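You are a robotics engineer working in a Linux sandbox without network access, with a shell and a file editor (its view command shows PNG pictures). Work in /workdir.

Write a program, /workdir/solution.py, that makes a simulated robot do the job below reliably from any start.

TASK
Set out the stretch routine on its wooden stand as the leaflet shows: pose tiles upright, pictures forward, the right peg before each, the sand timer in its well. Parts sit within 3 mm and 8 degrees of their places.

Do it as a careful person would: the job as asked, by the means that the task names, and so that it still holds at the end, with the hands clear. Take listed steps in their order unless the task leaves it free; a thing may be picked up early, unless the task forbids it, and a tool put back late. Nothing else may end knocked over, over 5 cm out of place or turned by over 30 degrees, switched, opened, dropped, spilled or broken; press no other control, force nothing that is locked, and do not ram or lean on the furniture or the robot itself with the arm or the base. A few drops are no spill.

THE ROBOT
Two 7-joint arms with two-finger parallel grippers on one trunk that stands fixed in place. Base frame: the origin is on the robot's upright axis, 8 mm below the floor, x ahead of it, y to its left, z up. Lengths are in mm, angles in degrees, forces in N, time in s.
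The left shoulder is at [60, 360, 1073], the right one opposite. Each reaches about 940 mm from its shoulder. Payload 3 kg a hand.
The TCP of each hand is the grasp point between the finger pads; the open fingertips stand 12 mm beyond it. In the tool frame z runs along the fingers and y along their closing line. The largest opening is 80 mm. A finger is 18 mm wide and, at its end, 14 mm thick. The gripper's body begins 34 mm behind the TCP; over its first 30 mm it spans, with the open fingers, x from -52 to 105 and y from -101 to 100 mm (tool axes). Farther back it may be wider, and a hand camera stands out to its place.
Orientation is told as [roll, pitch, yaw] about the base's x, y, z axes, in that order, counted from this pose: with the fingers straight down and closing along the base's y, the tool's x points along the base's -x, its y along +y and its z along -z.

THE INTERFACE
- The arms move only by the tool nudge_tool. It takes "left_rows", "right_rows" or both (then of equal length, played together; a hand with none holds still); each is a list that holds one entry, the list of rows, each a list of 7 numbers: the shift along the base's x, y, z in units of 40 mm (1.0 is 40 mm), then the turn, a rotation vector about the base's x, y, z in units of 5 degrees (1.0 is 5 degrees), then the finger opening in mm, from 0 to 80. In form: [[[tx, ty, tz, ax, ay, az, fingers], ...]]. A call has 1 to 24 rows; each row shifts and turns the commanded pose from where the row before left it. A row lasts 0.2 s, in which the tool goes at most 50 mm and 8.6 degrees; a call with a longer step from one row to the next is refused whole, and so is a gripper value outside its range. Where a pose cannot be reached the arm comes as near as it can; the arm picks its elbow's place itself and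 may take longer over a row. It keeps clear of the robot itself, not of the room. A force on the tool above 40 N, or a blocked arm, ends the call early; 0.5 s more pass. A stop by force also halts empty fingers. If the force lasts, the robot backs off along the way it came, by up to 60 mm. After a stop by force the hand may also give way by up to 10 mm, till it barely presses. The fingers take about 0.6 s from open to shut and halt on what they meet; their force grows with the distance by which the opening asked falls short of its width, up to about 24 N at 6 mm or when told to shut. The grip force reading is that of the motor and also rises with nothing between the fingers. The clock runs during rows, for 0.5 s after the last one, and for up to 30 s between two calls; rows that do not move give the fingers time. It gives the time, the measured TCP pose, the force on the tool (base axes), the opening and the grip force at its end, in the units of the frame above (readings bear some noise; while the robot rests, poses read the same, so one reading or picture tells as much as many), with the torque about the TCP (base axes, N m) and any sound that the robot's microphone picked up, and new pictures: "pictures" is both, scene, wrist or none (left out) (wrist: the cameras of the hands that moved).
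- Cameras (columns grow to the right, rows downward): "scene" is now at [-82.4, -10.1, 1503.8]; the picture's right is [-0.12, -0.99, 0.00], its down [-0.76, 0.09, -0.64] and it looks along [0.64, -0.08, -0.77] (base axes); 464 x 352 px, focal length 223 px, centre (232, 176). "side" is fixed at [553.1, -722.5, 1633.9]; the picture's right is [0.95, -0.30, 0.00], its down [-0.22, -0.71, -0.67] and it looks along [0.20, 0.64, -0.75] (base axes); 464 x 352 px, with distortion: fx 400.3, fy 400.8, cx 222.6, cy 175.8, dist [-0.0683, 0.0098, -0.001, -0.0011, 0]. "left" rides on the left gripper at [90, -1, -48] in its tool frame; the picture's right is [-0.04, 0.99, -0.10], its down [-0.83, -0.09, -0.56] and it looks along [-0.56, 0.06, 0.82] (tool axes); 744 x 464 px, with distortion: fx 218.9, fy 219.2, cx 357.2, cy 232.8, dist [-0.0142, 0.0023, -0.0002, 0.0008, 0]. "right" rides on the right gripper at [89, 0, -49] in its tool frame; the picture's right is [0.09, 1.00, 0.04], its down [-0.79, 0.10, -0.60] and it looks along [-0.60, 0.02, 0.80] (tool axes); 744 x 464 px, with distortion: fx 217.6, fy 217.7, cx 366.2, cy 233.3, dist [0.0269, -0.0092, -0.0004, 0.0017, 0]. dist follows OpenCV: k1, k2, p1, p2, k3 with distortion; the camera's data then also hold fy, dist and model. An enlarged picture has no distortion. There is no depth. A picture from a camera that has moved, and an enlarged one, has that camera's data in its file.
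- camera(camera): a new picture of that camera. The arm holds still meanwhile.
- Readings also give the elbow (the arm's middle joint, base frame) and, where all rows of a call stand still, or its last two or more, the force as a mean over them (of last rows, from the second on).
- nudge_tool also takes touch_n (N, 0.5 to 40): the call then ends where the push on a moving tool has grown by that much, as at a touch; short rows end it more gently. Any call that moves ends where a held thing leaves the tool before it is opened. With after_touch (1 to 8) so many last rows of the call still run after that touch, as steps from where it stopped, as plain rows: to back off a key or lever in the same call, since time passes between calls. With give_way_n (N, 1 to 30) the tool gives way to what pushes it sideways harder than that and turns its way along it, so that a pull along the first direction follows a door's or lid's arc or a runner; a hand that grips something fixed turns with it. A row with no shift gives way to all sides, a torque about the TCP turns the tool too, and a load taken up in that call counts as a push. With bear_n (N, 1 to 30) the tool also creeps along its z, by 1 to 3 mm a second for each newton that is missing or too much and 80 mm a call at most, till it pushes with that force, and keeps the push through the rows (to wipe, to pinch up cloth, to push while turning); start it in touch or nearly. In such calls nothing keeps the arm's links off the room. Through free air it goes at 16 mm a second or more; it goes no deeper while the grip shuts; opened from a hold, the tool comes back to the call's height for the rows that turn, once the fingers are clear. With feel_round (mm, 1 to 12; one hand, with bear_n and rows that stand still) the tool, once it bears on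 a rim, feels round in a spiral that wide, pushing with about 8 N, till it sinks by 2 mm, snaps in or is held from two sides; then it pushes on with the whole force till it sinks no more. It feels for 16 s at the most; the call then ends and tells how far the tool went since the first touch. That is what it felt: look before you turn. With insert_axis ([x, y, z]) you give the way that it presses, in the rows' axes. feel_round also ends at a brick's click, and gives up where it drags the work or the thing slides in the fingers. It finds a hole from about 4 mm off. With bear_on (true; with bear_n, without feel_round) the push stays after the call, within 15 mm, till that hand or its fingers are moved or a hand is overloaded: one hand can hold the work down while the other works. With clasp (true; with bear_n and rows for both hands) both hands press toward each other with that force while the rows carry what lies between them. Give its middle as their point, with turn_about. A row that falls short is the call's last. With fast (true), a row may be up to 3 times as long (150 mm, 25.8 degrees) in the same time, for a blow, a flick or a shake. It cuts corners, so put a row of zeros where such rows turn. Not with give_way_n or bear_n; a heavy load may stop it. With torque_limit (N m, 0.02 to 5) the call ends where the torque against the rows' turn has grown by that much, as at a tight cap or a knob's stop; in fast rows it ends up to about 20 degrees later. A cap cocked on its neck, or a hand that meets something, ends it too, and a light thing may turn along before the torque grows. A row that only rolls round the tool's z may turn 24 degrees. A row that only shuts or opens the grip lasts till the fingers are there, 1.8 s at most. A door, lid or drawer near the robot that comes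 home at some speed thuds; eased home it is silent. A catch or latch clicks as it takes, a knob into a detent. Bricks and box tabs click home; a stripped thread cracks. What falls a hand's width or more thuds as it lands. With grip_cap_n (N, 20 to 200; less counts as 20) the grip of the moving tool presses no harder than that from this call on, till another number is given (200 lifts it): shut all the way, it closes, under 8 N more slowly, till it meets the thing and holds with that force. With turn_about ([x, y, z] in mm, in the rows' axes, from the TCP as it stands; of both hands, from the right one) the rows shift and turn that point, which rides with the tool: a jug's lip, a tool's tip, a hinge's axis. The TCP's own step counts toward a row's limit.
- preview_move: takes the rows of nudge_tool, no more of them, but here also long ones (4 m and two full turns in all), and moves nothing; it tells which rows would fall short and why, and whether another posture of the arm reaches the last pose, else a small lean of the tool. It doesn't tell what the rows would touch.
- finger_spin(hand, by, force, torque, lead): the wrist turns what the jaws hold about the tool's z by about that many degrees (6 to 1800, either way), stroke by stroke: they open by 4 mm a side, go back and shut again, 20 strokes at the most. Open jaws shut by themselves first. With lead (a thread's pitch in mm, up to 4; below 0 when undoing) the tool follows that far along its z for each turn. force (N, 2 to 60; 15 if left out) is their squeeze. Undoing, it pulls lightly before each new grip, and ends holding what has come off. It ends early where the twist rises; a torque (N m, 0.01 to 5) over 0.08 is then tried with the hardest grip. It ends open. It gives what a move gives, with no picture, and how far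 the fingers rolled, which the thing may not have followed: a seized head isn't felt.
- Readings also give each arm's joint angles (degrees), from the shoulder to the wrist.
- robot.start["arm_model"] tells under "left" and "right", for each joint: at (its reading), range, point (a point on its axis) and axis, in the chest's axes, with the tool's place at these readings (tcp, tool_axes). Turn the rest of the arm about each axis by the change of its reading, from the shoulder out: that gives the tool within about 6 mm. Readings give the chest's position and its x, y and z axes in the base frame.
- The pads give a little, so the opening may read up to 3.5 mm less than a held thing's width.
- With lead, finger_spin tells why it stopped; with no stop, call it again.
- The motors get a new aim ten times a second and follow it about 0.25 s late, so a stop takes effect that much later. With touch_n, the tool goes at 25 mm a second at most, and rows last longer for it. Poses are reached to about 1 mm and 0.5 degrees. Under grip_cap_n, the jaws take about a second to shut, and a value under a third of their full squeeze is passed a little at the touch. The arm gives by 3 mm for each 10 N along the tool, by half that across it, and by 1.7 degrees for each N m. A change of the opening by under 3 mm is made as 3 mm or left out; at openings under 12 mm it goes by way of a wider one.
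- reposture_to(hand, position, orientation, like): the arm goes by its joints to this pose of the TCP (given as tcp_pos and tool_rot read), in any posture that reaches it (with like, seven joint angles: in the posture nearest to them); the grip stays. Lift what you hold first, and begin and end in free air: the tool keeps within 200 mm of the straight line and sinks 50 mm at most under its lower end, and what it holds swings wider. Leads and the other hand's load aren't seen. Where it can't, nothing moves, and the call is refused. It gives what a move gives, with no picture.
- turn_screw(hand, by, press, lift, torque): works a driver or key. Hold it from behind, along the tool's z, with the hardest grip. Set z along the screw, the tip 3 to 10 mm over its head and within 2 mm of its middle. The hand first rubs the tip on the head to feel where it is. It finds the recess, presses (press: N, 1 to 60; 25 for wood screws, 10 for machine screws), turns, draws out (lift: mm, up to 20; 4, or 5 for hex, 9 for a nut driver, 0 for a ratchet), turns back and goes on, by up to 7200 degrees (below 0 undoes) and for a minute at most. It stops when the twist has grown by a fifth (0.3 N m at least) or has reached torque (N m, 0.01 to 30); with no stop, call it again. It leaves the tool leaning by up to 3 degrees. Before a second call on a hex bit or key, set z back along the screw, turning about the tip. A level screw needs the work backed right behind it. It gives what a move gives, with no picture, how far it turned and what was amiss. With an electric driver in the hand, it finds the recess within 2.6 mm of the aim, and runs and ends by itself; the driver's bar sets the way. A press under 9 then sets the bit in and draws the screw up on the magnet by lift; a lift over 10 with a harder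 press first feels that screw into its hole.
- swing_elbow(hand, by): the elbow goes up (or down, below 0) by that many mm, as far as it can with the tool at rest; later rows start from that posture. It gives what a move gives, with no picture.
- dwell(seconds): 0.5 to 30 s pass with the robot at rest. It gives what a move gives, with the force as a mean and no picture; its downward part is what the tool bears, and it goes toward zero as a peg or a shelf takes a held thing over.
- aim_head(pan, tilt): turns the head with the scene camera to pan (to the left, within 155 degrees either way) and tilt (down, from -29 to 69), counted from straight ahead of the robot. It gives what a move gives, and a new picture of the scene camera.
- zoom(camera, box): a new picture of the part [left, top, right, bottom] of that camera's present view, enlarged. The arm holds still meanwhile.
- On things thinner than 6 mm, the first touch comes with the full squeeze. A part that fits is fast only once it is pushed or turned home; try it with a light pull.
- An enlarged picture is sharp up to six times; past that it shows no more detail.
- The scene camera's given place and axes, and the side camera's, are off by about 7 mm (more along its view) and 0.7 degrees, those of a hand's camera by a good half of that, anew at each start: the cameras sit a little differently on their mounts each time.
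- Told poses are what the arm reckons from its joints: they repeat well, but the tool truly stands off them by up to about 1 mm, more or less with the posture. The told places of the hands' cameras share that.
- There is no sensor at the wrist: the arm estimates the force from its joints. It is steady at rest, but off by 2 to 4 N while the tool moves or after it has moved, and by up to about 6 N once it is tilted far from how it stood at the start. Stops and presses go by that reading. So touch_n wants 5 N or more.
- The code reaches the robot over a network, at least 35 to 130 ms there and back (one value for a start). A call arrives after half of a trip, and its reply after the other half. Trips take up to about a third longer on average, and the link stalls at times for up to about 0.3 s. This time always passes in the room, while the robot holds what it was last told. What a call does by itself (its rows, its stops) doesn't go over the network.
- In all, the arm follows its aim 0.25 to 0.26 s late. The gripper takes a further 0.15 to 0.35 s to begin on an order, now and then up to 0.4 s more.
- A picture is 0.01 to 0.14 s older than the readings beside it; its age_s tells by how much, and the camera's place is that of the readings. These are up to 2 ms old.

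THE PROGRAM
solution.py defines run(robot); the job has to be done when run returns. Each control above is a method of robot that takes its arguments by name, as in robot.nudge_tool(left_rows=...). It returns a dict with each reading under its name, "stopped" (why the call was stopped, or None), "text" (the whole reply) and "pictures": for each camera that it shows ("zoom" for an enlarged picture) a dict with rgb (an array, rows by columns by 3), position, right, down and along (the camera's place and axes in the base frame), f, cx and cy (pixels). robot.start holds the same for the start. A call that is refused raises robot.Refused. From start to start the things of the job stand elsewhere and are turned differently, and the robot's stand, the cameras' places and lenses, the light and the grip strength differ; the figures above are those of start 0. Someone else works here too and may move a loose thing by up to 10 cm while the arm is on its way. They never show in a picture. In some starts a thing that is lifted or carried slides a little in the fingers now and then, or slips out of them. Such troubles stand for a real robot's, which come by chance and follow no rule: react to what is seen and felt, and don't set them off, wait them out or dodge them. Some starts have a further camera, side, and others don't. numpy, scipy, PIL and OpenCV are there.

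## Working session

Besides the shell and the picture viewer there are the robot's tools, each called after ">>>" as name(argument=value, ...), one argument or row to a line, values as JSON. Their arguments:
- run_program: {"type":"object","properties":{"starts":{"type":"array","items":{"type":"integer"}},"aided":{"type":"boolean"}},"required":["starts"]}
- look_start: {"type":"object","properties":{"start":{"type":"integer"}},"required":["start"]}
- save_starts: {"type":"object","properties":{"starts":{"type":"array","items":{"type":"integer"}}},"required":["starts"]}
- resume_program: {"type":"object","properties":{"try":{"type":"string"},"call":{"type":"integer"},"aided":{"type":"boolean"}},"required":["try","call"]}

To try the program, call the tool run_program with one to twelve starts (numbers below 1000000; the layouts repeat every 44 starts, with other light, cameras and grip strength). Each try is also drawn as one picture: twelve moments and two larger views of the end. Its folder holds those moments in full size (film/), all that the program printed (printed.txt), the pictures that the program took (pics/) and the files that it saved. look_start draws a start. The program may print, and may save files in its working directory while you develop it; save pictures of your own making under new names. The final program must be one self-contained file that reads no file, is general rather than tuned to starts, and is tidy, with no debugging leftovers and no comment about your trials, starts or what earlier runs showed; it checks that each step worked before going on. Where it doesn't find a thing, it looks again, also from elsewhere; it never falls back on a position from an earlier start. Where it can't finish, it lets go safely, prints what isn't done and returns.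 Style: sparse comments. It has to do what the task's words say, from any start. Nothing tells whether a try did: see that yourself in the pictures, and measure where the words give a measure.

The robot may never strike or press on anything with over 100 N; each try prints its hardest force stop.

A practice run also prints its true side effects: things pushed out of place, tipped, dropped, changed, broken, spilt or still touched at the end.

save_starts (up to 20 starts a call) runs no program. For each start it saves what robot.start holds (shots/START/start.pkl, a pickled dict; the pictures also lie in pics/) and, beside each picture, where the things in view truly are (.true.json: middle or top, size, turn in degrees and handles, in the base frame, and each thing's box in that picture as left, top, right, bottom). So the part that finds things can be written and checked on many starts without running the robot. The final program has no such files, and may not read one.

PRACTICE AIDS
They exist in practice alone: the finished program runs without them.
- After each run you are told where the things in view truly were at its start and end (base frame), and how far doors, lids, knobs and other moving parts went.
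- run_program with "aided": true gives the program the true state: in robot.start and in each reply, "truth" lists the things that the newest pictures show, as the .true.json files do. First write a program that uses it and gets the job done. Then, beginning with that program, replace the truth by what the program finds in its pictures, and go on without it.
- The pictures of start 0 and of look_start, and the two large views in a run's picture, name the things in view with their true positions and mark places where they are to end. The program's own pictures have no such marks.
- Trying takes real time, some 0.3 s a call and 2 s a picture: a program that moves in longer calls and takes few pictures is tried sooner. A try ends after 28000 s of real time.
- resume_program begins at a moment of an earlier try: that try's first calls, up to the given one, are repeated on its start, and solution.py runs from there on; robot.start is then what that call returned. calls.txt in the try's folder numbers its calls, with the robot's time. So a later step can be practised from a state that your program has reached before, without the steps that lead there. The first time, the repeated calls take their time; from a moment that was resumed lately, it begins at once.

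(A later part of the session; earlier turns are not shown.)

```bash
cd /workdir && cat src/f_arm.py src/g_plan.py
```

```text
# ---------------------------------------------------------------- the arms

TOOL_DOWN = np.diag([-1.0, 1.0, -1.0, 1.0])
UPPER_ARM, FOREARM, WRIST_OFFSET, TOOL_LENGTH = 326.5, 392.5, 88, 207
REST_JOINTS = [10, -38, -26, 146, -18, 70, -96]


def swing_of(tools):
    """The rotation vector that leans the fingers from straight down to where they point."""
    along = tools[..., :3, 2]
    return unit(np.cross(-UP, along)) * angle(-UP, along)[..., None]


def across(vectors, axes):
    return unit(vectors - axes * np.sum(vectors * axes, -1, keepdims=True))


class Arm:
    def __init__(self, robot, name):
        self.robot, self.name, self.camera = robot, name, Camera(robot, name)
        self.side = 1 if name == 'left' else -1
        self.shoulder = np.add(robot.start['chest position'],
                               robot.start['arm_model'][name]['point'][0])
        self.rest = level(400, 500 * self.side, 1100, -90 * self.side) @ TOOL_DOWN
        self.read(robot.start)
        self.aim, self.opening = self.pose, 80.0
        self.part = self.held = self.apparent = None

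    def read(self, reply):
        turn = Rotation.from_euler('xyz', reply[self.name + '_tool_rot'], degrees=True)
        self.pose = pose(reply[self.name + '_tcp_pos'], turn.as_rotvec(degrees=True)) @ TOOL_DOWN
        self.width = reply[self.name + '_width']
        self.joints = np.array(reply[self.name + '_joint angles'])
        self.force = np.array(reply[self.name + '_force'])  # dev

    def twist_of(self, tools):
        """The turn about the fingers, counted the way that this wrist can wind."""
        yaw = yaw_of(pose(turn=-swing_of(tools)) @ tools @ TOOL_DOWN)
        return self.side * ((self.side * yaw + 255) % 360 - 255)

    def to_wrist(self, tools):
        along = tools[..., :3, 2]
        flange = tools[..., :3, 3] - TOOL_LENGTH * along - self.shoulder
        return flange - WRIST_OFFSET * across(flange, along)

    def spare_reach(self, tools):
        return UPPER_ARM + FOREARM - norm(self.to_wrist(tools))

    def within_reach(self, tool, spare):
        while self.spare_reach(tool) < spare:
            tool = shifted(tool, across(self.shoulder - tool[:3, 3], UP))
        return tool

    def strain(self, tools):
        """How awkward each of the poses is with the elbow up; infinite where it is out of reach."""
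        spare = np.minimum(self.spare_reach(tools), self.spare_reach(shifted(tools, 50 * UP)))
        span, way = norm(self.to_wrist(tools))[:, None], unit(self.to_wrist(tools))
        dip = np.arccos(((FOREARM ** 2 + span ** 2 - UPPER_ARM ** 2) / (2 * FOREARM * span)).clip(-1, 1))
        forearm = way * np.cos(dip) - across(UP, way) * np.sin(dip)
        local = np.einsum('ni,nij->nj', forearm, tools[:, :3, :3])
        roll = angle(across(tools[:, :3, 2], forearm), across(-UP, forearm))
        bend = angle(local, UP)
        wound = (self.side * np.degrees(np.arctan2(local[:, 1], -local[:, 0])) + 135) % 360 - 180
        possible = ((spare > 4) & (abs(wound) < 150) & (tools[:, 2, 2] < -0.1)
                    & (abs(self.side * self.twist_of(tools) + 75) < 165))
        strain = ((1 - spare / 25).clip(0) ** 2 + (1 - bend / 20).clip(0)
                  + (roll / 100 - 1).clip(0) * 2 + (abs(wound) / 135 - 1).clip(0) * 5
                  + 0.05 * (1 - tools[:, 0, 0]))
        return np.where(possible, strain, np.inf)

    def between(self, start, end, step=40):
        """Poses a row apart that lead from start to end, slower at both ends."""
        first, last = (np.r_[tool[:3, 3], swing_of(tool), self.twist_of(tool)]
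                       for tool in (start, end))
        change = last - first
        rows = max(norm(change[:3]) / step, (norm(change[3:6]) + abs(change[6])) / 8, 1)
        shares = np.cumsum([0.4] + [1] * int(np.ceil(rows - 0.8)) + [0.4])
        values = first + change * (shares / shares[-1])[:, None]
        return list(pose(values[:, :3], values[:, 3:6]) @ level(0, 0, 0, values[:, 6]) @ TOOL_DOWN)

    def path(self, stops, step=40):
        tools = []
        for start, end in zip((self.aim, *stops), stops):
            if abs(end - start).max() > 1e-3:
                tools += self.between(start, end, step) + [end]
        return tools or [self.aim]

    def rows(self, tools):
        rows = [[*((b[:3, 3] - a[:3, 3]) / 40).tolist(), *(turn_of(b @ inverse(a)) / 5).tolist(),
                 float(self.opening)] for a, b in zip([self.aim] + tools, tools)]
        return {self.name + '_rows': [rows]}

    def reaches(self, *stops):
        tools = []
        for start, end in zip((self.aim, *stops), stops):
            way = self.between(start, end)
            tools += way[::-int(np.ceil(len(way) / (24 // len(stops))))][::-1]
        return 'fall short' not in self.robot.preview_move(**self.rows(tools))['text']

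    def play(self, tools, **options):
        """Goes through the poses, one a row; tells why it stopped early, or None."""
        for first in range(0, len(tools), 24):
            batch = tools[first:first + 24]
            reply = self.robot.nudge_tool(**self.rows(batch), **options)
            self.read(reply)
            self.aim = batch[-1]
            if reply['stopped'] or self.miss() > 8:
                self.aim = self.pose
                return reply['stopped'] or 'out of reach'
        return None

    def miss(self):
        off = inverse(self.aim) @ self.pose
        return max(norm(off[:3, 3]), 1.5 * norm(turn_of(off)))

    def go(self, *stops, step=40):
        """Goes through free air by way of the stops."""
        for _ in range(2):
            if stopped := self.play(self.path(stops, step)):
                raise Trouble(f'the {self.name} arm did not get there: {stopped}')
            if self.miss() < 1:
                # Each arrival scatters a little, so the reckoned aim follows the readings slowly.
                off = inverse(self.aim) @ self.pose
                self.aim = self.aim @ pose(0.3 * off[:3, 3], 0.3 * turn_of(off))
                return
            self.aim, stops = self.pose, stops[-1:]

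    def feel(self, target, force):
        """Goes slowly to the target or till it pushes with the force; tells how far is left."""
        way = unit(target[:3, 3] - self.aim[:3, 3])
        self.play(self.path([target], step=4), touch_n=force)
        return (target[:3, 3] - self.pose[:3, 3]) @ way

    def set_fingers(self, opening):
        """Opens or shuts the fingers, and stops pressing down."""
        self.opening = float(np.clip(opening, 0, 80))
        self.play([shifted(self.aim, max(self.pose[2, 3] - self.aim[2, 3], 0) * UP)] * 2)

    def unwind(self):
        """At rest, brings the joints back to their usual posture."""
        if abs(self.joints - REST_JOINTS).max() > 50:
            with suppress(self.robot.Refused):
                self.read(self.robot.reposture_to(hand=self.name, position=self.rest[:3, 3].tolist(),
                                                  orientation=[0, 0, -90 * self.side], like=REST_JOINTS))
                self.aim = self.pose

    def look(self):
        view = self.camera.look()
        view.hand = placed(finger_boxes(self.width) + PALM_BOXES[:2], self.pose)
        return view


# ---------------------------------------------------------------- choosing grips and stopovers

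FINGER_PLAY = 6


class Grips:
    """The ways to hold a kind of part: the tool's pose on it, the width and a cost for each.

    A family of grips has a frame midway between the pads, with y along their closing line, and
    the hand leans about that line. Where the part is thinner than the fingers are wide, a
    shallow grip lets them take it off the top that it lies on.
    """

    def __init__(self, *families):
        grips = []
        for frame, width, radius, leans, cost in families:
            for lean in leans:
                corner = 9 * (abs(np.cos(np.radians(lean))) + abs(np.sin(np.radians(lean))))
                ease = cost + min(((lean - 28) / 55) ** 2, 0.7)
                depths = [(0, ease)] if abs(lean) <= 90 else []
                if abs(lean) >= 40:
                    depths.append((-np.sign(lean) * max(corner + 1.2 - radius, 0), ease + 1.2))
                grips += [(frame @ pose((back, 0, 0), (0, -lean, 0)) @ level(0, 0, 3, 180) @ TOOL_DOWN,
                           width, price) for back, price in depths]
        self.poses, self.widths, self.costs = (np.array(column) for column in zip(*grips))


def both_ways(*leans):
    return sorted({*leans, *np.negative(leans)})


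GRIPS = {
    TILE: Grips(*[(level(0, 0, 0, yaw) @ frame, *rest) for yaw in (0, 180) for frame, *rest in (
        (pose((0, 0, 58)), 52, 4, both_ways(0, 10, 20, 30, 40, 48, 60, 75), 0),
        (pose((0, 0, 65)), 52, 4, both_ways(0, 10, 20, 30, 39, 48, 60), 0.2),
        (pose((0, 0, 38)), 52, 4, both_ways(60, 75, 90, 110, 130), 0.3),
        (pose((0, 0, 60), (0, 0, 90)), 8, 26, both_ways(0, 30, 60, 90), 1.5),
        (pose((0, 16, 56), (0, 0, 90)), 8, 26, (0, -30, -50, -70, -90), 1.7),
        (pose((0, 0, 36), (90, 0, 0)), 72, 4, both_ways(60, 90, 120), 1.5))]),
    PEG: Grips((pose((0, 0, 29)), 14, 7, both_ways(0, 10, 20, 30, 38, 45, 55, 65, 75, 90), 0),
               (pose((0, 0, 24)), 14, 7, both_ways(90, 110, 130), 0.2),
               (pose((0, 0, 17), (90, 0, 0)), 34, 7, both_ways(60, 90, 120), 1.5)),
    TIMER: Grips((pose((0, 0, 70)), 26, 13, both_ways(0, 15, 30, 45, 60, 75, 90, 120), 0))}


@dataclass
class Move:
    cost: float
    part: Part
    goal: Seat
    arm: Arm
    tool: np.ndarray
    width: float
    seat: Seat
    onward: dict


class Planner:
    """Finds the cheapest chain of grips and stopovers that brings a part to its goal."""

    def __init__(self, scene, arms):
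        self.scene, self.arms = scene, arms
        self.mishaps = []

    def hand_costs(self, part, tools, widths):
        """What it costs each arm to have its hand at each of the poses, fingers open."""
        costs = np.full((len(self.arms), len(tools)), np.inf)
        down = tools[:, 2, 2] < 0
        if down.any():
            costs[:, down] = [arm.strain(tools[down]) for arm in self.arms]
        obstacles = self.scene.obstacles(part)
        for width in np.unique(widths):
            fingers = finger_boxes(min(width + FINGER_PLAY, 80))
            for boxes, least, room in ((fingers, 0.2, 2.5), (PALM_BOXES + CAMERA_BOXES, 2, 9)):
                chosen = np.nonzero((widths == width) & np.isfinite(costs).any(0))[0]
                index, gap = gaps(tools[chosen], boxes, obstacles, room)
                crowding = np.zeros(len(chosen))
                np.maximum.at(crowding, index, np.where(gap < least, np.inf, (1 - gap / room) ** 2))
                costs[:, chosen] += crowding
        for arm, tool, price in self.mishaps:
            alike = ((norm(tools[:, :3, 3] - tool[:3, 3]) < 15)
                     & (abs(tools - tool)[:, :3, :3].max((1, 2)) < 0.22))
            costs[self.arms.index(arm), alike] += price
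        return costs

    def opening(self, part, tool, width):
        """As wide an opening as there is room for round a part that is to be taken."""
        for play in range(16, FINGER_PLAY - 1, -2):
            if not len(gaps(tool[None], finger_boxes(width + play), self.scene.obstacles(part), 1.5)[0]):
                break
        return min(width + play, 80)

    def grip_costs(self, part, at):
        """The costs by arm, spin and grip of holding the part at a pose, and the tool's poses."""
        grips = GRIPS[part.kind]
        tools = at @ part.kind.spins[:, None] @ grips.poses
        costs = self.hand_costs(part, tools.reshape(-1, 4, 4), np.tile(grips.widths, len(tools)))
        return costs.reshape((-1,) + tools.shape[:2]), tools

    def onward(self, part, goal, stopovers):
        """For each seat, what the rest of the way costs, and the costs of each arm's grips there."""
        seats = [goal] + [seat for seat in stopovers if seat != goal]
        there = np.array([self.grip_costs(part, seat.pose)[0].min(1) for seat in seats])
        tolls = np.array([0.1 if seat.depth else 1.2 for seat in seats])
        rest = np.r_[0, np.full(len(seats) - 1, np.inf)]
        for _ in range(4):
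            leaving = (there + rest[:, None, None]).min(0) + GRIPS[part.kind].costs + 1
            rest[1:] = ((there + leaving).min((1, 2)) + tolls)[1:]
        return dict(zip(seats, rest)), there + rest[:, None, None]

    def plan(self, part, goal):
        if not self.scene.is_free(goal, part):
            return None
        grips = GRIPS[part.kind]
        taking, tools = self.grip_costs(part, part.pose)
        for stopovers in ([], self.scene.stopovers(part)):
            onward, leaving = self.onward(part, goal, stopovers)
            costs = taking + leaving.min(0)[:, None] + grips.costs + 1
            if costs.min() < 2.3 or np.isinf(taking).all() or np.isinf(leaving).all():
                break
        arm, spin, grip = np.unravel_index(costs.argmin(), costs.shape)
        if np.isinf(costs.min()):
            return None
        return Move(costs.min(), part, goal, self.arms[arm], tools[spin, grip], grips.widths[grip],
                    list(onward)[leaving[:, arm, grip].argmin()], onward)

    def put(self, arm, part, held, width, onward):
        """The best seat for a part as it is held: the cost, the seat and the part's spin on it."""
        seats, spins = list(onward), part.kind.spins
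        tools = np.array([seat.pose @ spins @ inverse(held) for seat in seats]).reshape(-1, 4, 4)
        costs = self.hand_costs(part, tools, np.full(len(tools), width))[self.arms.index(arm)]
        costs = costs.reshape(len(seats), -1) + np.array(list(onward.values()))[:, None]
        seat, spin = np.unravel_index(costs.argmin(), costs.shape)
        return costs.min(), seats[seat], spins[spin]
```

```bash
cd /workdir && cat src/h_job.py; cat src/dev_tail.py; cat build.py ed.py
```

```text
# ---------------------------------------------------------------- the job

# Where the left hand takes pictures from (the right one mirrored): x, y, z, lean and twist.
CALIBRATION_POSTS = [(50, 0, 140, 15, 0), (0, 70, 140, 25, -90), (-20, 0, 140, 10, -180),
                     (30, 0, 135, 50, -180)]
SURVEY_POSTS = [(110, 140, 150, 30, -180), (-40, 60, 150, 30, -180), (-140, 190, 150, 30, -180)]
SEATED = (2.5, 6)
ASIDE = [(0, 0), (1.6, 0), (-1.6, 0), (0, 1.6), (0, -1.6), (3.2, 0), (-3.2, 0)]


class Job:
    def __init__(self, robot):
        self.robot = robot
        self.arms = [Arm(robot, name) for name in ('left', 'right')]
        self.head = Camera(robot, 'scene')
        self.scene = self.planner = None
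        self.goals = {}

    # Moving about

    def way(self, arm, end):
        """Stops that lead up, across above everything in between, and down to the end."""
        boxes = finger_boxes(max(arm.opening, arm.width)) + PALM_BOXES + CAMERA_BOXES
        boxes += placed(arm.part.kind.boxes, arm.held) if arm.part else []
        obstacles = self.scene.obstacles() if self.scene else []
        for height in min(arm.aim[2, 3], end[2, 3]) + np.arange(0, 240, 8):
            first, last = (arm.within_reach(shifted(tool, max(height - tool[2, 3], 0) * UP), 3)
                           for tool in (arm.aim, end))
            tools = shifted(np.array([first] + arm.between(first, last, 15)), -10 * UP)
            if not len(gaps(tools, boxes, obstacles, 8)[0]):
                break
        return first, last, end

    def travel(self, arm, target):
        arm.go(*self.way(arm, target))

    def park(self, but=None):
        for arm in self.arms:
            if arm is not but and abs(arm.aim - arm.rest).max() > 3:
                self.travel(arm, arm.rest)
                arm.unwind()

    def look_from(self, arm, frame, post):
        x, y, z, lean, twist = post
        tool = frame @ pose((x, y * arm.side, z), (0, -lean, 0)) @ level(0, 0, 0, twist * arm.side)
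        self.park(but=arm)
        self.travel(arm, arm.within_reach(tool @ TOOL_DOWN, 25))
        return arm.look()

    # Looking things over

    def find_stand_by_head(self):
        for pan, tilt in ((0, 40), (0, 50), (18, 40), (-18, 40)):
            wide = View(self.robot.aim_head(pan=pan, tilt=tilt)['pictures']['scene'], self.head)
            middle = np.array([750, 10 * pan, 810])
            view = self.head.zoom(wide, middle + grid((-150, 300), (-400, 400), [20]))
            stand = find_stand(view, (*middle, 0), (180, 220, 25, 12))
            if stand is not None:
                return stand
        raise Trouble('the stand is not to be seen')

    def head_views(self, frame):
        self.park()
        wide = self.head.look()
        return [self.head.zoom(wide, apply(frame, grid((-160, 150), (-10 * side, 340 * side), (0, 70))))
                for side in (1, -1)]

    def calibrate_cameras(self):
        self.park()
        stand = self.find_stand_by_head()
        views = self.head_views(stand)
        sightings = [(view, find_digits(view, stand, [])) for view in views]
        for arm, post in itertools.product(self.arms, CALIBRATION_POSTS):
            views.append(self.look_from(arm, stand, post))
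            seen = find_stand(views[-1], (*stand[:3, 3], yaw_of(stand)), (45, 36, 25, 3))
            if seen is not None:
                sightings.append((views[-1], find_digits(views[-1], seen, [])))
        cameras = [self.head] + [arm.camera for arm in self.arms]
        stand = calibrate(sightings, [camera.mount for camera in cameras], stand)
        bare = apply(stand, grid((-60, -50, -40), np.arange(-130, 150, 10), [0]))
        for camera in cameras:
            camera.grey = np.median(np.concatenate(
                [sample(view.rgb, view.project(bare[view.sees(bare, placed(STAND.boxes, stand))]))
                 for view in views if view.camera is camera]), axis=0)
        note('calibrated', stand, {c.name: (c.mount, c.grey) for c in cameras}, [len(d) for _, d in sightings])
        self.scene = Scene(stand)
        self.planner = Planner(self.scene, self.arms)

    def leaflet_views(self):
        mat = self.scene.mat.pose
        self.park()
        for spread in (270, 420):
            yield self.head.zoom(self.head.look(), apply(mat, grid((250, 450), (-spread, spread), (0, 280))))
        for arm in self.arms:
            yield self.look_from(arm, mat, (0, 0, 170, 25, 0))

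    def read_routine(self):
        for view in self.leaflet_views():
            routine = read_leaflet(view, apply(self.scene.mat.pose, (350, 0, 130)))
            if routine:
                tiles = [Part(TILE, colour, figure=figure) for colour, figure, _ in routine]
                pegs, timer = [Part(PEG, colour) for _, _, colour in routine], [Part(TIMER, 'white')]
                self.scene.parts = tiles + timer + pegs
                self.goals = {seat: part.colour for parts in (tiles, pegs, timer)
                              for seat, part in zip(self.scene.sockets[parts[0].kind], parts)}
                return
        raise Trouble('the leaflet cannot be read')

    def survey(self, scatter=0):
        """Takes pictures from all round and finds everything in them anew."""
        scene = self.scene
        views = [self.look_from(arm, scene.mat.pose, post + scatter * RANDOM.uniform(-1, 1, 5) * (1, 1, 0, 0, 0))
                 for arm in sorted(self.arms, key=lambda arm: -arm.aim[0, 3]) for post in SURVEY_POSTS]
        views += self.head_views(scene.mat.pose)
        sightings = [(view, find_digits(view, scene.stand.pose, scene.others(), 25)) for view in views]
        scene.move(scene.stand, calibrate(sightings, [], scene.stand.pose))
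        scene.find(views)
        for fixture in scene.racks + [scene.strip]:
            fixture.pose = refine(fixture, fixture.pose, views, scene.solids(fixture), ON_A_TOP)
        note('survey', [(str(p), p.pose) for p in scene.parts + scene.fixtures])

    def is_there(self, part, view):
        """False only where the view shows enough of the place to tell that the part is not there."""
        near = pose(grid(*[(0, -1.5, 1.5)] * 2, [0])) @ part.pose
        hits, counts = evidence(part, near, [view], self.scene.solids(part))
        note('there', str(part), hits.max(), counts[0])
        return hits.max() >= 0.35 * (counts[0] - 5)

    # Taking and putting

    def take(self, move):
        arm, part = move.arm, move.part
        grip = inverse(part.pose) @ move.tool
        top = apply(part.pose, part.kind.corners)[:, 2].max()
        rise = across(UP, move.tool[:3, 1]) * (top + 27 - move.tool[2, 3])
        _, seat, spin = self.planner.put(arm, part, inverse(grip), move.width, move.onward)
        self.park(but=arm)
        arm.opening = opening = self.planner.opening(part, move.tool, move.width)
        stops = [shifted(move.tool, rise), move.tool, seat.pose @ spin @ grip]
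        if not arm.reaches(*stops):
            self.planner.mishaps.append((arm, stops[2 if arm.reaches(*stops[:2]) else 1], np.inf))
            note('unreachable')
            return False
        self.travel(arm, stops[0])
        view = arm.look()
        if not self.is_there(part, view):
            raise Trouble(f'the {part} is not where it was')
        for other in self.scene.parts: other is part or other.pose is None or self.is_there(other, view)  # dev
        turnable = part.kind is TILE or abs(part.pose[2, 2]) < 0.9
        part.pose = refine(part, part.pose, [view], self.scene.solids(part),
                           (2, 2, 0.2, 0.2, 0.2, 3 if turnable else 0.01))
        note('seen', str(part), part.pose)
        tool = part.pose @ grip
        arm.go(shifted(tool, rise - 8 * unit(rise)))
        short = arm.feel(tool, 8)
        if short > 3:
            arm.go(shifted(arm.aim, rise))
            raise Trouble(f'the hand met something on its way to the {part}')
        arm.set_fingers(move.width - 10)
        note('gripped', str(part), short, arm.width, arm.force)
        if not -4 < arm.width - move.width < 2:
            arm.set_fingers(opening)
            arm.go(shifted(arm.aim, rise), step=8)
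            raise Trouble(f'the fingers did not get hold of the {part}')
        arm.part, arm.held, part.pose = part, inverse(arm.pose) @ part.pose, None
        arm.held[1, 3] -= apply(arm.held, grip[:3, 3])[1]
        arm.apparent = self.fit_hold(arm, arm.held, self.close_up(arm, arm.look()))
        note('reference', str(part), arm.pose @ arm.held, arm.pose @ arm.apparent)
        arm.go(shifted(arm.aim, 22 * UP), step=7)
        return True

    @staticmethod
    def close_up(arm, view):
        if arm.part.kind is not PEG:
            return view
        return arm.camera.zoom(view, apply(arm.pose @ arm.held, grid((-20, 20), (-20, 20), (-14, 40))))

    def fit_hold(self, arm, guess, view, turning=0.1):
        return inverse(arm.pose) @ refine(arm.part, arm.pose @ guess, [view], self.scene.solids(),
                                          (1.5, 1, 1.5, 0.1, turning, 0.1), axes=arm.pose, reach=2)

    def check_hold(self, arm, view):
        """Notes how the part has slid between the fingers since it was last seen there."""
        view = self.close_up(arm, view)
        slides = grid(np.arange(-15, 16), [0], np.arange(-15, 16))
        down = unit(-arm.pose[2, :3] * (1, 0, 1))
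        doubt = 0.06 * (norm(slides) > 1.5) + 0.02 * norm(slides - np.outer((slides @ down).clip(0), down))
        scores = rating(arm.part, arm.pose @ pose(slides) @ arm.apparent, [view], self.scene.solids(), 1)
        seen = self.fit_hold(arm, pose(slides[np.argmax(scores - doubt)]) @ arm.apparent, view)
        change = seen @ inverse(arm.apparent)
        if norm(change[[0, 2], 3]) > 1.5:
            arm.held, arm.apparent = shifted(arm.held, change[:3, 3] * (1, 0, 1)), seen
        note('hold', str(arm.part), arm.pose @ arm.held, change[:3, 3], scores[len(scores) // 2], scores.max())

    def check_seat(self, seat, view, load):
        """Measures where the seat's fixture stands, by the same picture as the part in the hand."""
        scene, fixture = self.scene, seat.fixture
        blockers = scene.solids(fixture) + load
        if fixture is scene.stand:
            digits = find_digits(view, fixture.pose, blockers)
            note('digits', list(digits))
            if len(digits) >= 2:
                scene.move(fixture, fit_stand(view, digits, fixture.pose, (2, 2, 0.7, 0.5)))
        elif seat.depth:
            scene.move(fixture, refine(fixture, fixture.pose, [view], blockers, ON_A_TOP))
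        note('seat', str(fixture), fixture.pose)

    def line_up(self, arm, seat, spin):
        """Brings the part to just above its seat; gives the tool's pose that seats it."""
        tool = seat.pose @ spin @ inverse(arm.held)
        arm.go(*self.way(arm, shifted(tool, (seat.depth + 20) * UP))[:2])
        for _ in range(4):
            view = arm.look()
            self.check_hold(arm, view)
            self.check_seat(seat, view, placed(arm.part.kind.boxes, arm.pose @ arm.held))
            tool = seat.pose @ spin @ inverse(arm.held)
            above = shifted(tool, (seat.depth + 6) * UP)
            near = norm(above[:3, 3] - arm.pose[:3, 3]) < 3
            arm.go(above, step=15)
            if near:
                break
        return tool

    def lower(self, arm, seat, tool):
        """Lowers the part into its seat; where it meets the rim, it tries again a little aside."""
        sideways = across(tool[:3, 1], UP)
        for onward, aside in ASIDE if seat.depth else ASIDE[:1]:
            target = shifted(tool, onward * np.cross(sideways, UP) + aside * sideways - 2 * UP)
            if onward or aside:
                lifted = shifted(arm.pose, 3 * UP)
                arm.go(lifted, shifted(target, (lifted[2, 3] - target[2, 3]) * UP))
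            short = arm.feel(target, 12 if seat.depth else 7) - 2
            note('lower', onward, aside, short, arm.force)
            if 2 < short < seat.depth - 1:
                short = arm.feel(target, 15) - 2
                note('lower', onward, aside, short, arm.force)
            if short < max(seat.depth - 6, 3):
                return True
        return False

    def put(self, move):
        arm, part, onward = move.arm, move.part, move.onward
        for _ in range(4):
            cost, seat, spin = self.planner.put(arm, part, arm.held, move.width, onward)
            if np.isfinite(cost):
                tool = self.line_up(arm, seat, spin)
                seated = self.lower(arm, seat, tool)
                note('put', str(part), seated, arm.force)
                if seated:
                    return self.let_go(arm, move.width, seat.pose @ spin)
                arm.go(shifted(arm.aim, 12 * UP), step=7)
                self.planner.mishaps.append((arm, tool, 1.5))
            onward = self.planner.onward(part, move.goal, self.scene.stopovers(part))[0]
        raise Trouble(f'the {part} does not go into its place')

    def let_go(self, arm, width, at):
        part = arm.part
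        arm.set_fingers(width + FINGER_PLAY)
        part.pose, arm.part = at, None
        arm.go(shifted(arm.aim, 30 * UP), step=10)
        if not self.is_there(part, arm.look()):
            raise Trouble(f'the {part} did not stay where it was put')

    # The whole

    def holder(self, goal):
        """The part that sits rightly in a goal, if any."""
        for part in self.scene.parts:
            if (part.kind is goal.kind and part.colour == self.goals[goal] and part.pose is not None
                    and (goal.misfit(part.pose) < SEATED).all()):
                return part
        return None

    def next_move(self):
        holders = {goal: self.holder(goal) for goal in self.goals}
        loose = [part for part in self.scene.parts
                 if part.pose is not None and part not in holders.values()]
        best = None
        for goal, colour in self.goals.items():
            for part in loose:
                if not holders[goal] and part.kind is goal.kind and part.colour == colour:
                    move = self.planner.plan(part, goal)
                    if move and (not best or move.cost < best.cost):
                        best = move
            if best and best.cost < 6.5:
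                break
        return best

    def set_out(self):
        self.calibrate_cameras()
        self.read_routine()
        idle = 0
        for _ in range(25):
            self.survey(scatter=20 * idle)
            if all(self.holder(goal) for goal in self.goals) or idle == 3:
                return
            idle += 1
            while move := self.next_move():
                idle = 0
                note('move', str(move.part), move.cost, move.arm.name, move.width, move.tool, str(move.seat.fixture), move.seat.pose)
                try:
                    if self.take(move):
                        self.put(move)
                except Trouble as trouble:
                    print(trouble)
                    note('trouble', str(trouble))
                    self.planner.mishaps.append((move.arm, move.tool, 0.5))
                    if move.arm.part and move.arm.width > move.width - 4:
                        raise
                    move.arm.part = None
                    break


def run(robot):
    job = Job(robot)
    try:
        job.set_out()
    except (Trouble, robot.Refused) as trouble:
        print(trouble)
    for goal, colour in job.goals.items():
        if not job.holder(goal):
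            print(f'not done: the {colour} {goal.kind.name} is not in its place')


NOTES = []
def note(*a):
    import copy
    NOTES.append((len(LOG) - 1,) + copy.deepcopy(a))
_run = run
def run(robot):
    import pickle, time, traceback
    log = []
    def slim(r):
        d = {k: v for k, v in r.items() if k not in ('pictures',)}
        d['pictures'] = {c: {k: v for k, v in p.items() if k != 'rgb'} for c, p in (r.get('pictures') or {}).items()}
        return d
    class Rec:
        Refused = robot.Refused
        start = robot.start
        def __getattr__(self, name):
            def call(**kw):
                t = time.time()
                if len(log) > 1500: raise RuntimeError('too many calls')
                try:
                    r = getattr(robot, name)(**kw)
                except robot.Refused as e:
                    log.append((name, kw, {'refused': str(e)}, 0)); print('REFUSED', name, e); raise
                log.append((name, kw, slim(r), time.time() - t))
                return r
            return call
    log.append(('start', {}, slim(robot.start), 0))
    globals()['LOG'] = log
    t0 = time.time()
    try:
        _run(Rec())
    except Exception:
        print('CRASH', traceback.format_exc())
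    finally:
        pickle.dump(log, open('log.pkl', 'wb'))
        if 'NOTES' in globals(): pickle.dump(NOTES, open('notes.pkl', 'wb'))
        print('real', round(time.time() - t0), 'in calls', round(sum(l[3] for l in log)), 'cpu', round(time.process_time()))
import sys,re
ORDER='a_base b_parts c_view d_see d_leaflet e_scene f_arm g_plan h_job'.split()
if __name__=='__main__':
    s=''.join(open(f'src/{f}.py').read() for f in ORDER)
    if sys.argv[1:]==['final']:
        s=''.join(l for l in s.splitlines(True) if not l.strip().startswith('note(') and not l.rstrip().endswith('# dev'))
    else:
        s+=''.join(open(f).read() for f in sys.argv[1:])+open('src/dev_tail.py').read()
    compile(s,'s','exec'); open('solution.py','w').write(s); print(len(s.splitlines()),'lines')
def sub(f,a,b):
    f=f'src/{f}.py'; s=open(f).read()
    assert s.count(a)==1,(f,s.count(a),a[:60])
    open(f,'w').write(s.replace(a,b))
def block(f,a,z,b):
    """replace from a up to (not including) z"""
    f=f'src/{f}.py'; s=open(f).read()
    assert s.count(a)==1,(f,s.count(a),a[:60])
    i=s.index(a); j=s.index(z,i+1) if z else len(s)
    open(f,'w').write(s[:i]+b+s[j:])
```

```bash
cd /workdir && cat rv.py summ.py notes.py calls.py; ls runs runs/* | head -80; cat tmp/t6.py
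```

```text
from data import *
import build
def note(*a): pass
src(globals(),*build.ORDER)
class Run:
    def __init__(s,run):
        s.log,s.pics=load(run); s.N=pickle.load(open(f'runs/{run}/notes.pkl','rb'))
        c=[n for n in s.N if n[1]=='calibrated'][0]; s.stand=c[2]; s.C={}
        for k,(m,g) in c[3].items():
            s.C[k]=Camera(None,k); s.C[k].mount=m; s.C[k].grey=g
    def view(s,call):
        p=[p for p in s.pics if p['call']==call][0]; v=View(rgb(p),s.C[p['cam']]); n=p['cam']; v.pic=p
        if n!='scene':
            r=p['reply']; T=pose(r[n+'_tcp_pos'],Rotation.from_euler('xyz',r[n+'_tool_rot'],degrees=True).as_rotvec(degrees=True))@TOOL_DOWN
            v.hand=placed(finger_boxes(r[n+'_width'])+PALM_BOXES[:2],T); v.tool=T
        return v
    def notes(s,tag,lo=0,hi=9999): return [n for n in s.N if n[1]==tag and lo<=n[0]<=hi]
def part_of(name):
    c,k=name.split(' ',1); return Part({'tile':TILE,'peg':PEG,'sand timer':TIMER}[k],c)
def plot(x,Y,lo,hi,w=700,h=300,title=''):
    im=np.full((h,w,3),255,np.uint8); rng=np.random.default_rng(0)
    X=lambda a:(np.asarray(a)-x[0])/(x[-1]-x[0])*(w-1); Yy=lambda a:(hi-np.asarray(a))/(hi-lo)*(h-1)
    for g in np.arange(np.ceil(lo*10),hi*10)/10: cv2.line(im,(0,int(Yy(g))),(w,int(Yy(g))),(220,220,220)); cv2.putText(im,'%.1f'%g,(0,int(Yy(g))),0,.35,(0,0,0))
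    for y in Y: cv2.polylines(im,[np.int32(np.c_[X(x),Yy(np.nan_to_num(y))]*8)],False,tuple(int(c) for c in rng.integers(0,200,3)),1,cv2.LINE_AA,3)
    cv2.putText(im,title,(40,15),0,.5,(0,0,0)); return im
def survey_of(R,c):
    S=R.notes('survey',c,c)[-1][2]; sc=Scene(R.stand)
    for f,(n,P) in zip(sc.fixtures,S[17:]): f.pose=P
    for n,P in S[:17]: p=part_of(n); p.pose=P; sc.parts.append(p)
    V=[R.view(p['call']) for p in R.pics if c-25<p['call']<=c and (p['cam']!='scene' or p['zoom'])][-8:]
    return sc,V
import sys
from rv import *
def summ(run):
    R=Run(run); print('==',run); line=''
    for n in R.N:
        t=n[1]
        if t=='move':
            print(line); lean=angle(n[6][:3,2],-UP)
            line=f'{n[0]} {n[2]} c{n[3]:.1f} {n[4][0]} w{n[5]} l{lean:.0f} ->{n[7].split()[1]}'
        if t=='gripped': line+=f' g({n[3]:.0f},{n[4]:.1f})'
        if t=='hold':
            v=[p for p in R.pics if p['call']<=n[0] and not p['zoom']][-1]; T=v['reply'].get('truth')
            if norm(n[4][[0,2]])>1.5: line+=f' SLIDE@{n[0]}{n[4].round(1)}'
            if T:
                off,tt=truth_off(globals(),part_of(n[2]),T,n[3])
                if off is not None and 1.6<norm(off)<28: line+=f' ERR@{n[0]}{off.round(1)}'
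        if t=='lower': line+=f' {n[4]:.0f}'
        if t=='put': line+=' ok' if n[3] else ' FAIL'
        if t=='unreachable': line+=' UNREACH'
        if t=='trouble': line+=f' !{n[0]} {n[2]}'
        if t=='survey': line+=f' [survey {n[0]} missing {[a for a,P in n[2] if P is None]}]'
    print(line)
for r in sys.argv[1:]: summ(r)
import sys,pickle,numpy as np
from scipy.spatial.transform import Rotation as R
np.set_printoptions(precision=1,suppress=True,linewidth=200)
def f(a):
    if isinstance(a,np.ndarray) and a.shape==(4,4):
        return '<%s %s>'%(a[:3,3],R.from_matrix(a[:3,:3]).as_euler('xyz',degrees=True))
    if isinstance(a,(float,np.floating)): return '%.2f'%a
    if isinstance(a,(list,tuple)): return '['+' '.join(f(x) for x in a)+']'
    if isinstance(a,dict): return '{'+' '.join(str(k)+':'+f(v) for k,v in a.items())+'}'
    return str(a)
if __name__=='__main__':
    run=sys.argv[1]; lo,hi=int(sys.argv[2]),int(sys.argv[3]); tags=sys.argv[4:]
    N=pickle.load(open(f'runs/{run}/notes.pkl','rb'))
    import re
    for n in N:
        if lo<=n[0]<=hi and (n[1] in tags if tags else n[1] not in('try','search','round','there','survey','calibrated')):
            print(re.sub(r'\s+',' ',' '.join(f(x) for x in n)).replace('[ ','['))
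import sys,pickle,numpy as np
np.set_printoptions(precision=1,suppress=True,linewidth=200)
run=sys.argv[1]; lo,hi=int(sys.argv[2]),int(sys.argv[3])
log=pickle.load(open(f'runs/{run}/log.pkl','rb'))
for i,(n,kw,r,t) in enumerate(log):
    if lo<=i<=hi:
        if n=='nudge_tool' and 'refused' not in r:
            h='left' if 'left_rows' in kw else 'right'; rows=np.array(kw[h+'_rows'][0])
            print(i,h,len(rows),(rows[:,:3].sum(0)*40),(rows[:,3:6].sum(0)*5),rows[-1,6],{k:v for k,v in kw.items() if 'rows' not in k},'t',r['time_s'],np.array(r[h+'_tcp_pos']),np.array(r[h+'_tool_rot']),'F',np.array(r[h+'_force']),'w',r[h+'_width'],(r['stopped'] or '')[:70], np.array(r[h+'_joint angles']).round().astype(int) if len(sys.argv)>4 else '')
        else: print(i,n,{k:v for k,v in kw.items() if 'rows' not in k},r.get('refused',''), r.get('text','')[:300] if n=='preview_move' else '')
runs:
002_start1
003_start0
004_start0
005_start9
006_start9
007_start9
008_start0
008_start1
008_start2
008_start3
008_start4
008_start5
008_start6
008_start7
008_start8
008_start9
009_start4
009_start9
010_start9
011_start9
012_start2
012_start4
012_start9

runs/002_start1:
pics

runs/003_start0:
calls.txt
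film
film.png
pics
printed.txt
solution.py

runs/004_start0:
calls.txt
film
film.png
log.pkl
pics
printed.txt
solution.py

runs/005_start9:
calls.txt
film
film.png
log.pkl
pics
printed.txt
solution.py

runs/006_start9:
calls.txt
film
film.png
log.pkl
pics
printed.txt
solution.py

runs/007_start9:
calls.txt
film
film.png
log.pkl
pics
printed.txt
solution.py

runs/008_start0:
calls.txt
film
film.png
log.pkl
pics
printed.txt
solution.py
import sys; sys.path.insert(0,'.')
from rv import *
zs=np.arange(-14,14.1,.25); rows={}
for run in sys.argv[1:]:
  R=Run(run); blockers=placed(STAND.boxes,R.stand)
  for n in R.N:
    if n[1]=='reference': v=R.view(n[0]); A=inverse(v.tool)@n[4]; K=inverse(v.tool)@n[3]
    if n[1] in('hold','reference'):
        v=R.view(n[0]); p=part_of(n[2])
        if n[1]=='reference':
            near=grid(*[np.arange(-2,2.1,.4)]*3)
            h,c=edge_evidence(p,pose(near)@v.tool@K,v,blockers); sc=h/c-0.01*norm(near)**2
            A=inverse(v.tool)@pose(near[sc.argmax()])@v.tool@K
            continue
        h,c=edge_evidence(p,pose(grid([0],[0],zs))@v.tool@A,v,blockers)
        rows.setdefault(p.kind.name,[]).append(h/c)
ims=[]
for k,r in rows.items():
    r=np.array(r); ims+=[plot(zs,r,0,.9,title=k),plot(zs,r-r[:,abs(zs)<.8].max(1,keepdims=True),-.6,.2)]
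mont(ims,'tmp/a.png',2)
```

```bash
cd /workdir && cat tmp/t_find.py tmp/t_plan.py; ls tmp | head -80
```

```text
import sys,time; sys.path.insert(0,'.')
from rv import *
from truth import things
NOTES=[]
import rv
rv.note=lambda *a: NOTES.append(a)
for s in map(int,sys.argv[1:]):
    log,V,S,M=dataset(vars(rv),s); sc=Scene(S); T=things(s); NOTES.clear()
    routine=read_leaflet(V[4],apply(S,(350,0,130)))
    sc.parts=[Part(TILE,c,figure=f) for c,f,_ in routine]+[Part(TIMER,'white')]+[Part(PEG,c) for _,_,c in routine]
    if s==int(sys.argv[1]): print([(i,v.camera.name,apply(inverse(S),v.pose[:3,3]).round()) for i,v in enumerate(V)])
    views=eval(os.environ.get('VS','V[2:4]+V[9:11]+V[15:17]+[V[7],V[13]]'))
    t=time.time(); sc.find(views); out=[]
    for p in sc.parts:
        sco=[n[2].max() for n in NOTES if n[0]=='try' and n[1]==str(p)]
        if p.pose is None: out.append(f'MISSING {p} {np.round(sco,2)}'); continue
        off,tt=truth_off(vars(rv),p,T)
        c=certainty(p,p.pose[None],views,sc.solids(p))[0]
        flip=p.kind is TILE and abs((yaw_of(p.pose)-90-tt['yaw']+180)%360-180)>10
        out.append(f"{p.colour[:2]}{p.kind.name[0]}{c:.2f}"+(f'/{norm(off):.1f}' if off is not None else '')+(' FLIP' if flip else '')+(f' T{angle(p.pose[:3,2],UP):.0f}' if p.pose[2,2]<.999 else ''))
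    print(s,round(time.time()-t),*out,flush=True)
import sys; sys.path.insert(0,'.')
from data import *
from truth import things
import time
src(globals(),'a_base','b_parts','c_view','d_see','d_leaflet','e_scene','f_arm','g_plan')
def note(*a): pass
inv={v:k for k,v in NAMES.items()}
TIM={0:(-53.8,-162.9),1:(-57,-167.5),2:(-37.5,-139.5),3:(-70.5,-129.5),4:(-59,-184),5:(-37.5,-140.6),6:(-70,-179),7:(-68,-155),8:(-38,-169),9:(-38,-170)}
class R: pass
def setup(s):
    r=R(); r.start=pickle.load(open(f'shots/{s}/start.pkl','rb')); T=things(s)
    arms=[Arm(r,n) for n in ('left','right')]
    q,z,*_=kit_from_truth(T); S=level(*q[:2],z,np.degrees(q[2])); sc=Scene(S)
    for t in T:
        if 'tile' in t['name']: sc.parts.append(Part(TILE,inv[t['name'][:-10]],level(*t['centre'],t['yaw']+90)@pose((0,0,-36))))
        elif 'peg' in t['name']:
            c=t['centre']
            if t['tilt']<5: P=level(*c)@pose((0,0,-17))
            elif t['tilt']<95: P=level(*c[:2],z+7,yaw_of(S)+10)@pose(turn=(0,90,0))@pose((0,0,-17))
            else: P=level(*c[:2],z+7,180)@pose(turn=(0,105,0))@pose((0,0,-17))
            sc.parts.append(Part(PEG,'',P))
    for p,c in zip([p for p in sc.parts if p.kind is PEG],np.random.default_rng(s).permutation(list('rwwbbrwr'))): p.colour=c
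    sc.parts.append(Part(TIMER,'white',S@pose((*TIM[s%10],0))))
    return sc,arms
if __name__=='__main__':
  for s in map(int,sys.argv[2:]):
    sc,arms=setup(s); pl=Planner(sc,arms); t0=time.time()
    tiles=list(zip(sc.sockets[TILE],TILE_COLOURS,range(1,9))); pegs=list(zip(sc.sockets[PEG],'rwwbbrwr',range(1,9))); tim=[(sc.sockets[TIMER][0],'white',0)]
    goals=eval(sys.argv[1]); done=set(); out=[]
    while goals:
        opts=[]
        for g in goals:
            ms=[m for m in (pl.plan(p,g[0]) for p in sc.parts if p.kind is g[0].kind and p.colour==g[1] and p not in done) if m]
            if ms: opts.append((min(ms,key=lambda m:m.cost),g))
            if ms and opts[-1][0].cost<6: break
        if not opts: out.append('STUCK '+str([(g[0].kind.name,g[2]) for g in goals])); break
        m,g=min(opts,key=lambda o:o[0].cost); goals.remove(g); done.add(m.part)
        out.append(f"{m.part.kind.name[0]}{g[2]}{'L' if m.part.pose[2,2]<.9 else ''}:{m.cost:.1f}"); m.part.pose=g[0].pose
    print(s,round(time.time()-t0),*out,flush=True)
a.png
b.png
ba.pkl
c.png
cal0.pkl
cal1.pkl
cal2.pkl
cal3.pkl
cal4.pkl
cal5.pkl
cal6.pkl
cal7.pkl
cal8.pkl
cal9.pkl
collect.py
o1
o2
t1.py
t2.py
t3.py
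t4.py
t5.py
t6.py
t7.py
t8.py
t9.py
t_box.py
t_cal.py
t_clut.py
t_col.py
t_dbg.py
t_dbg2.py
t_find.py
t_j.py
t_leaf.py
t_plan.py
t_reach.py
t_tim.py
```

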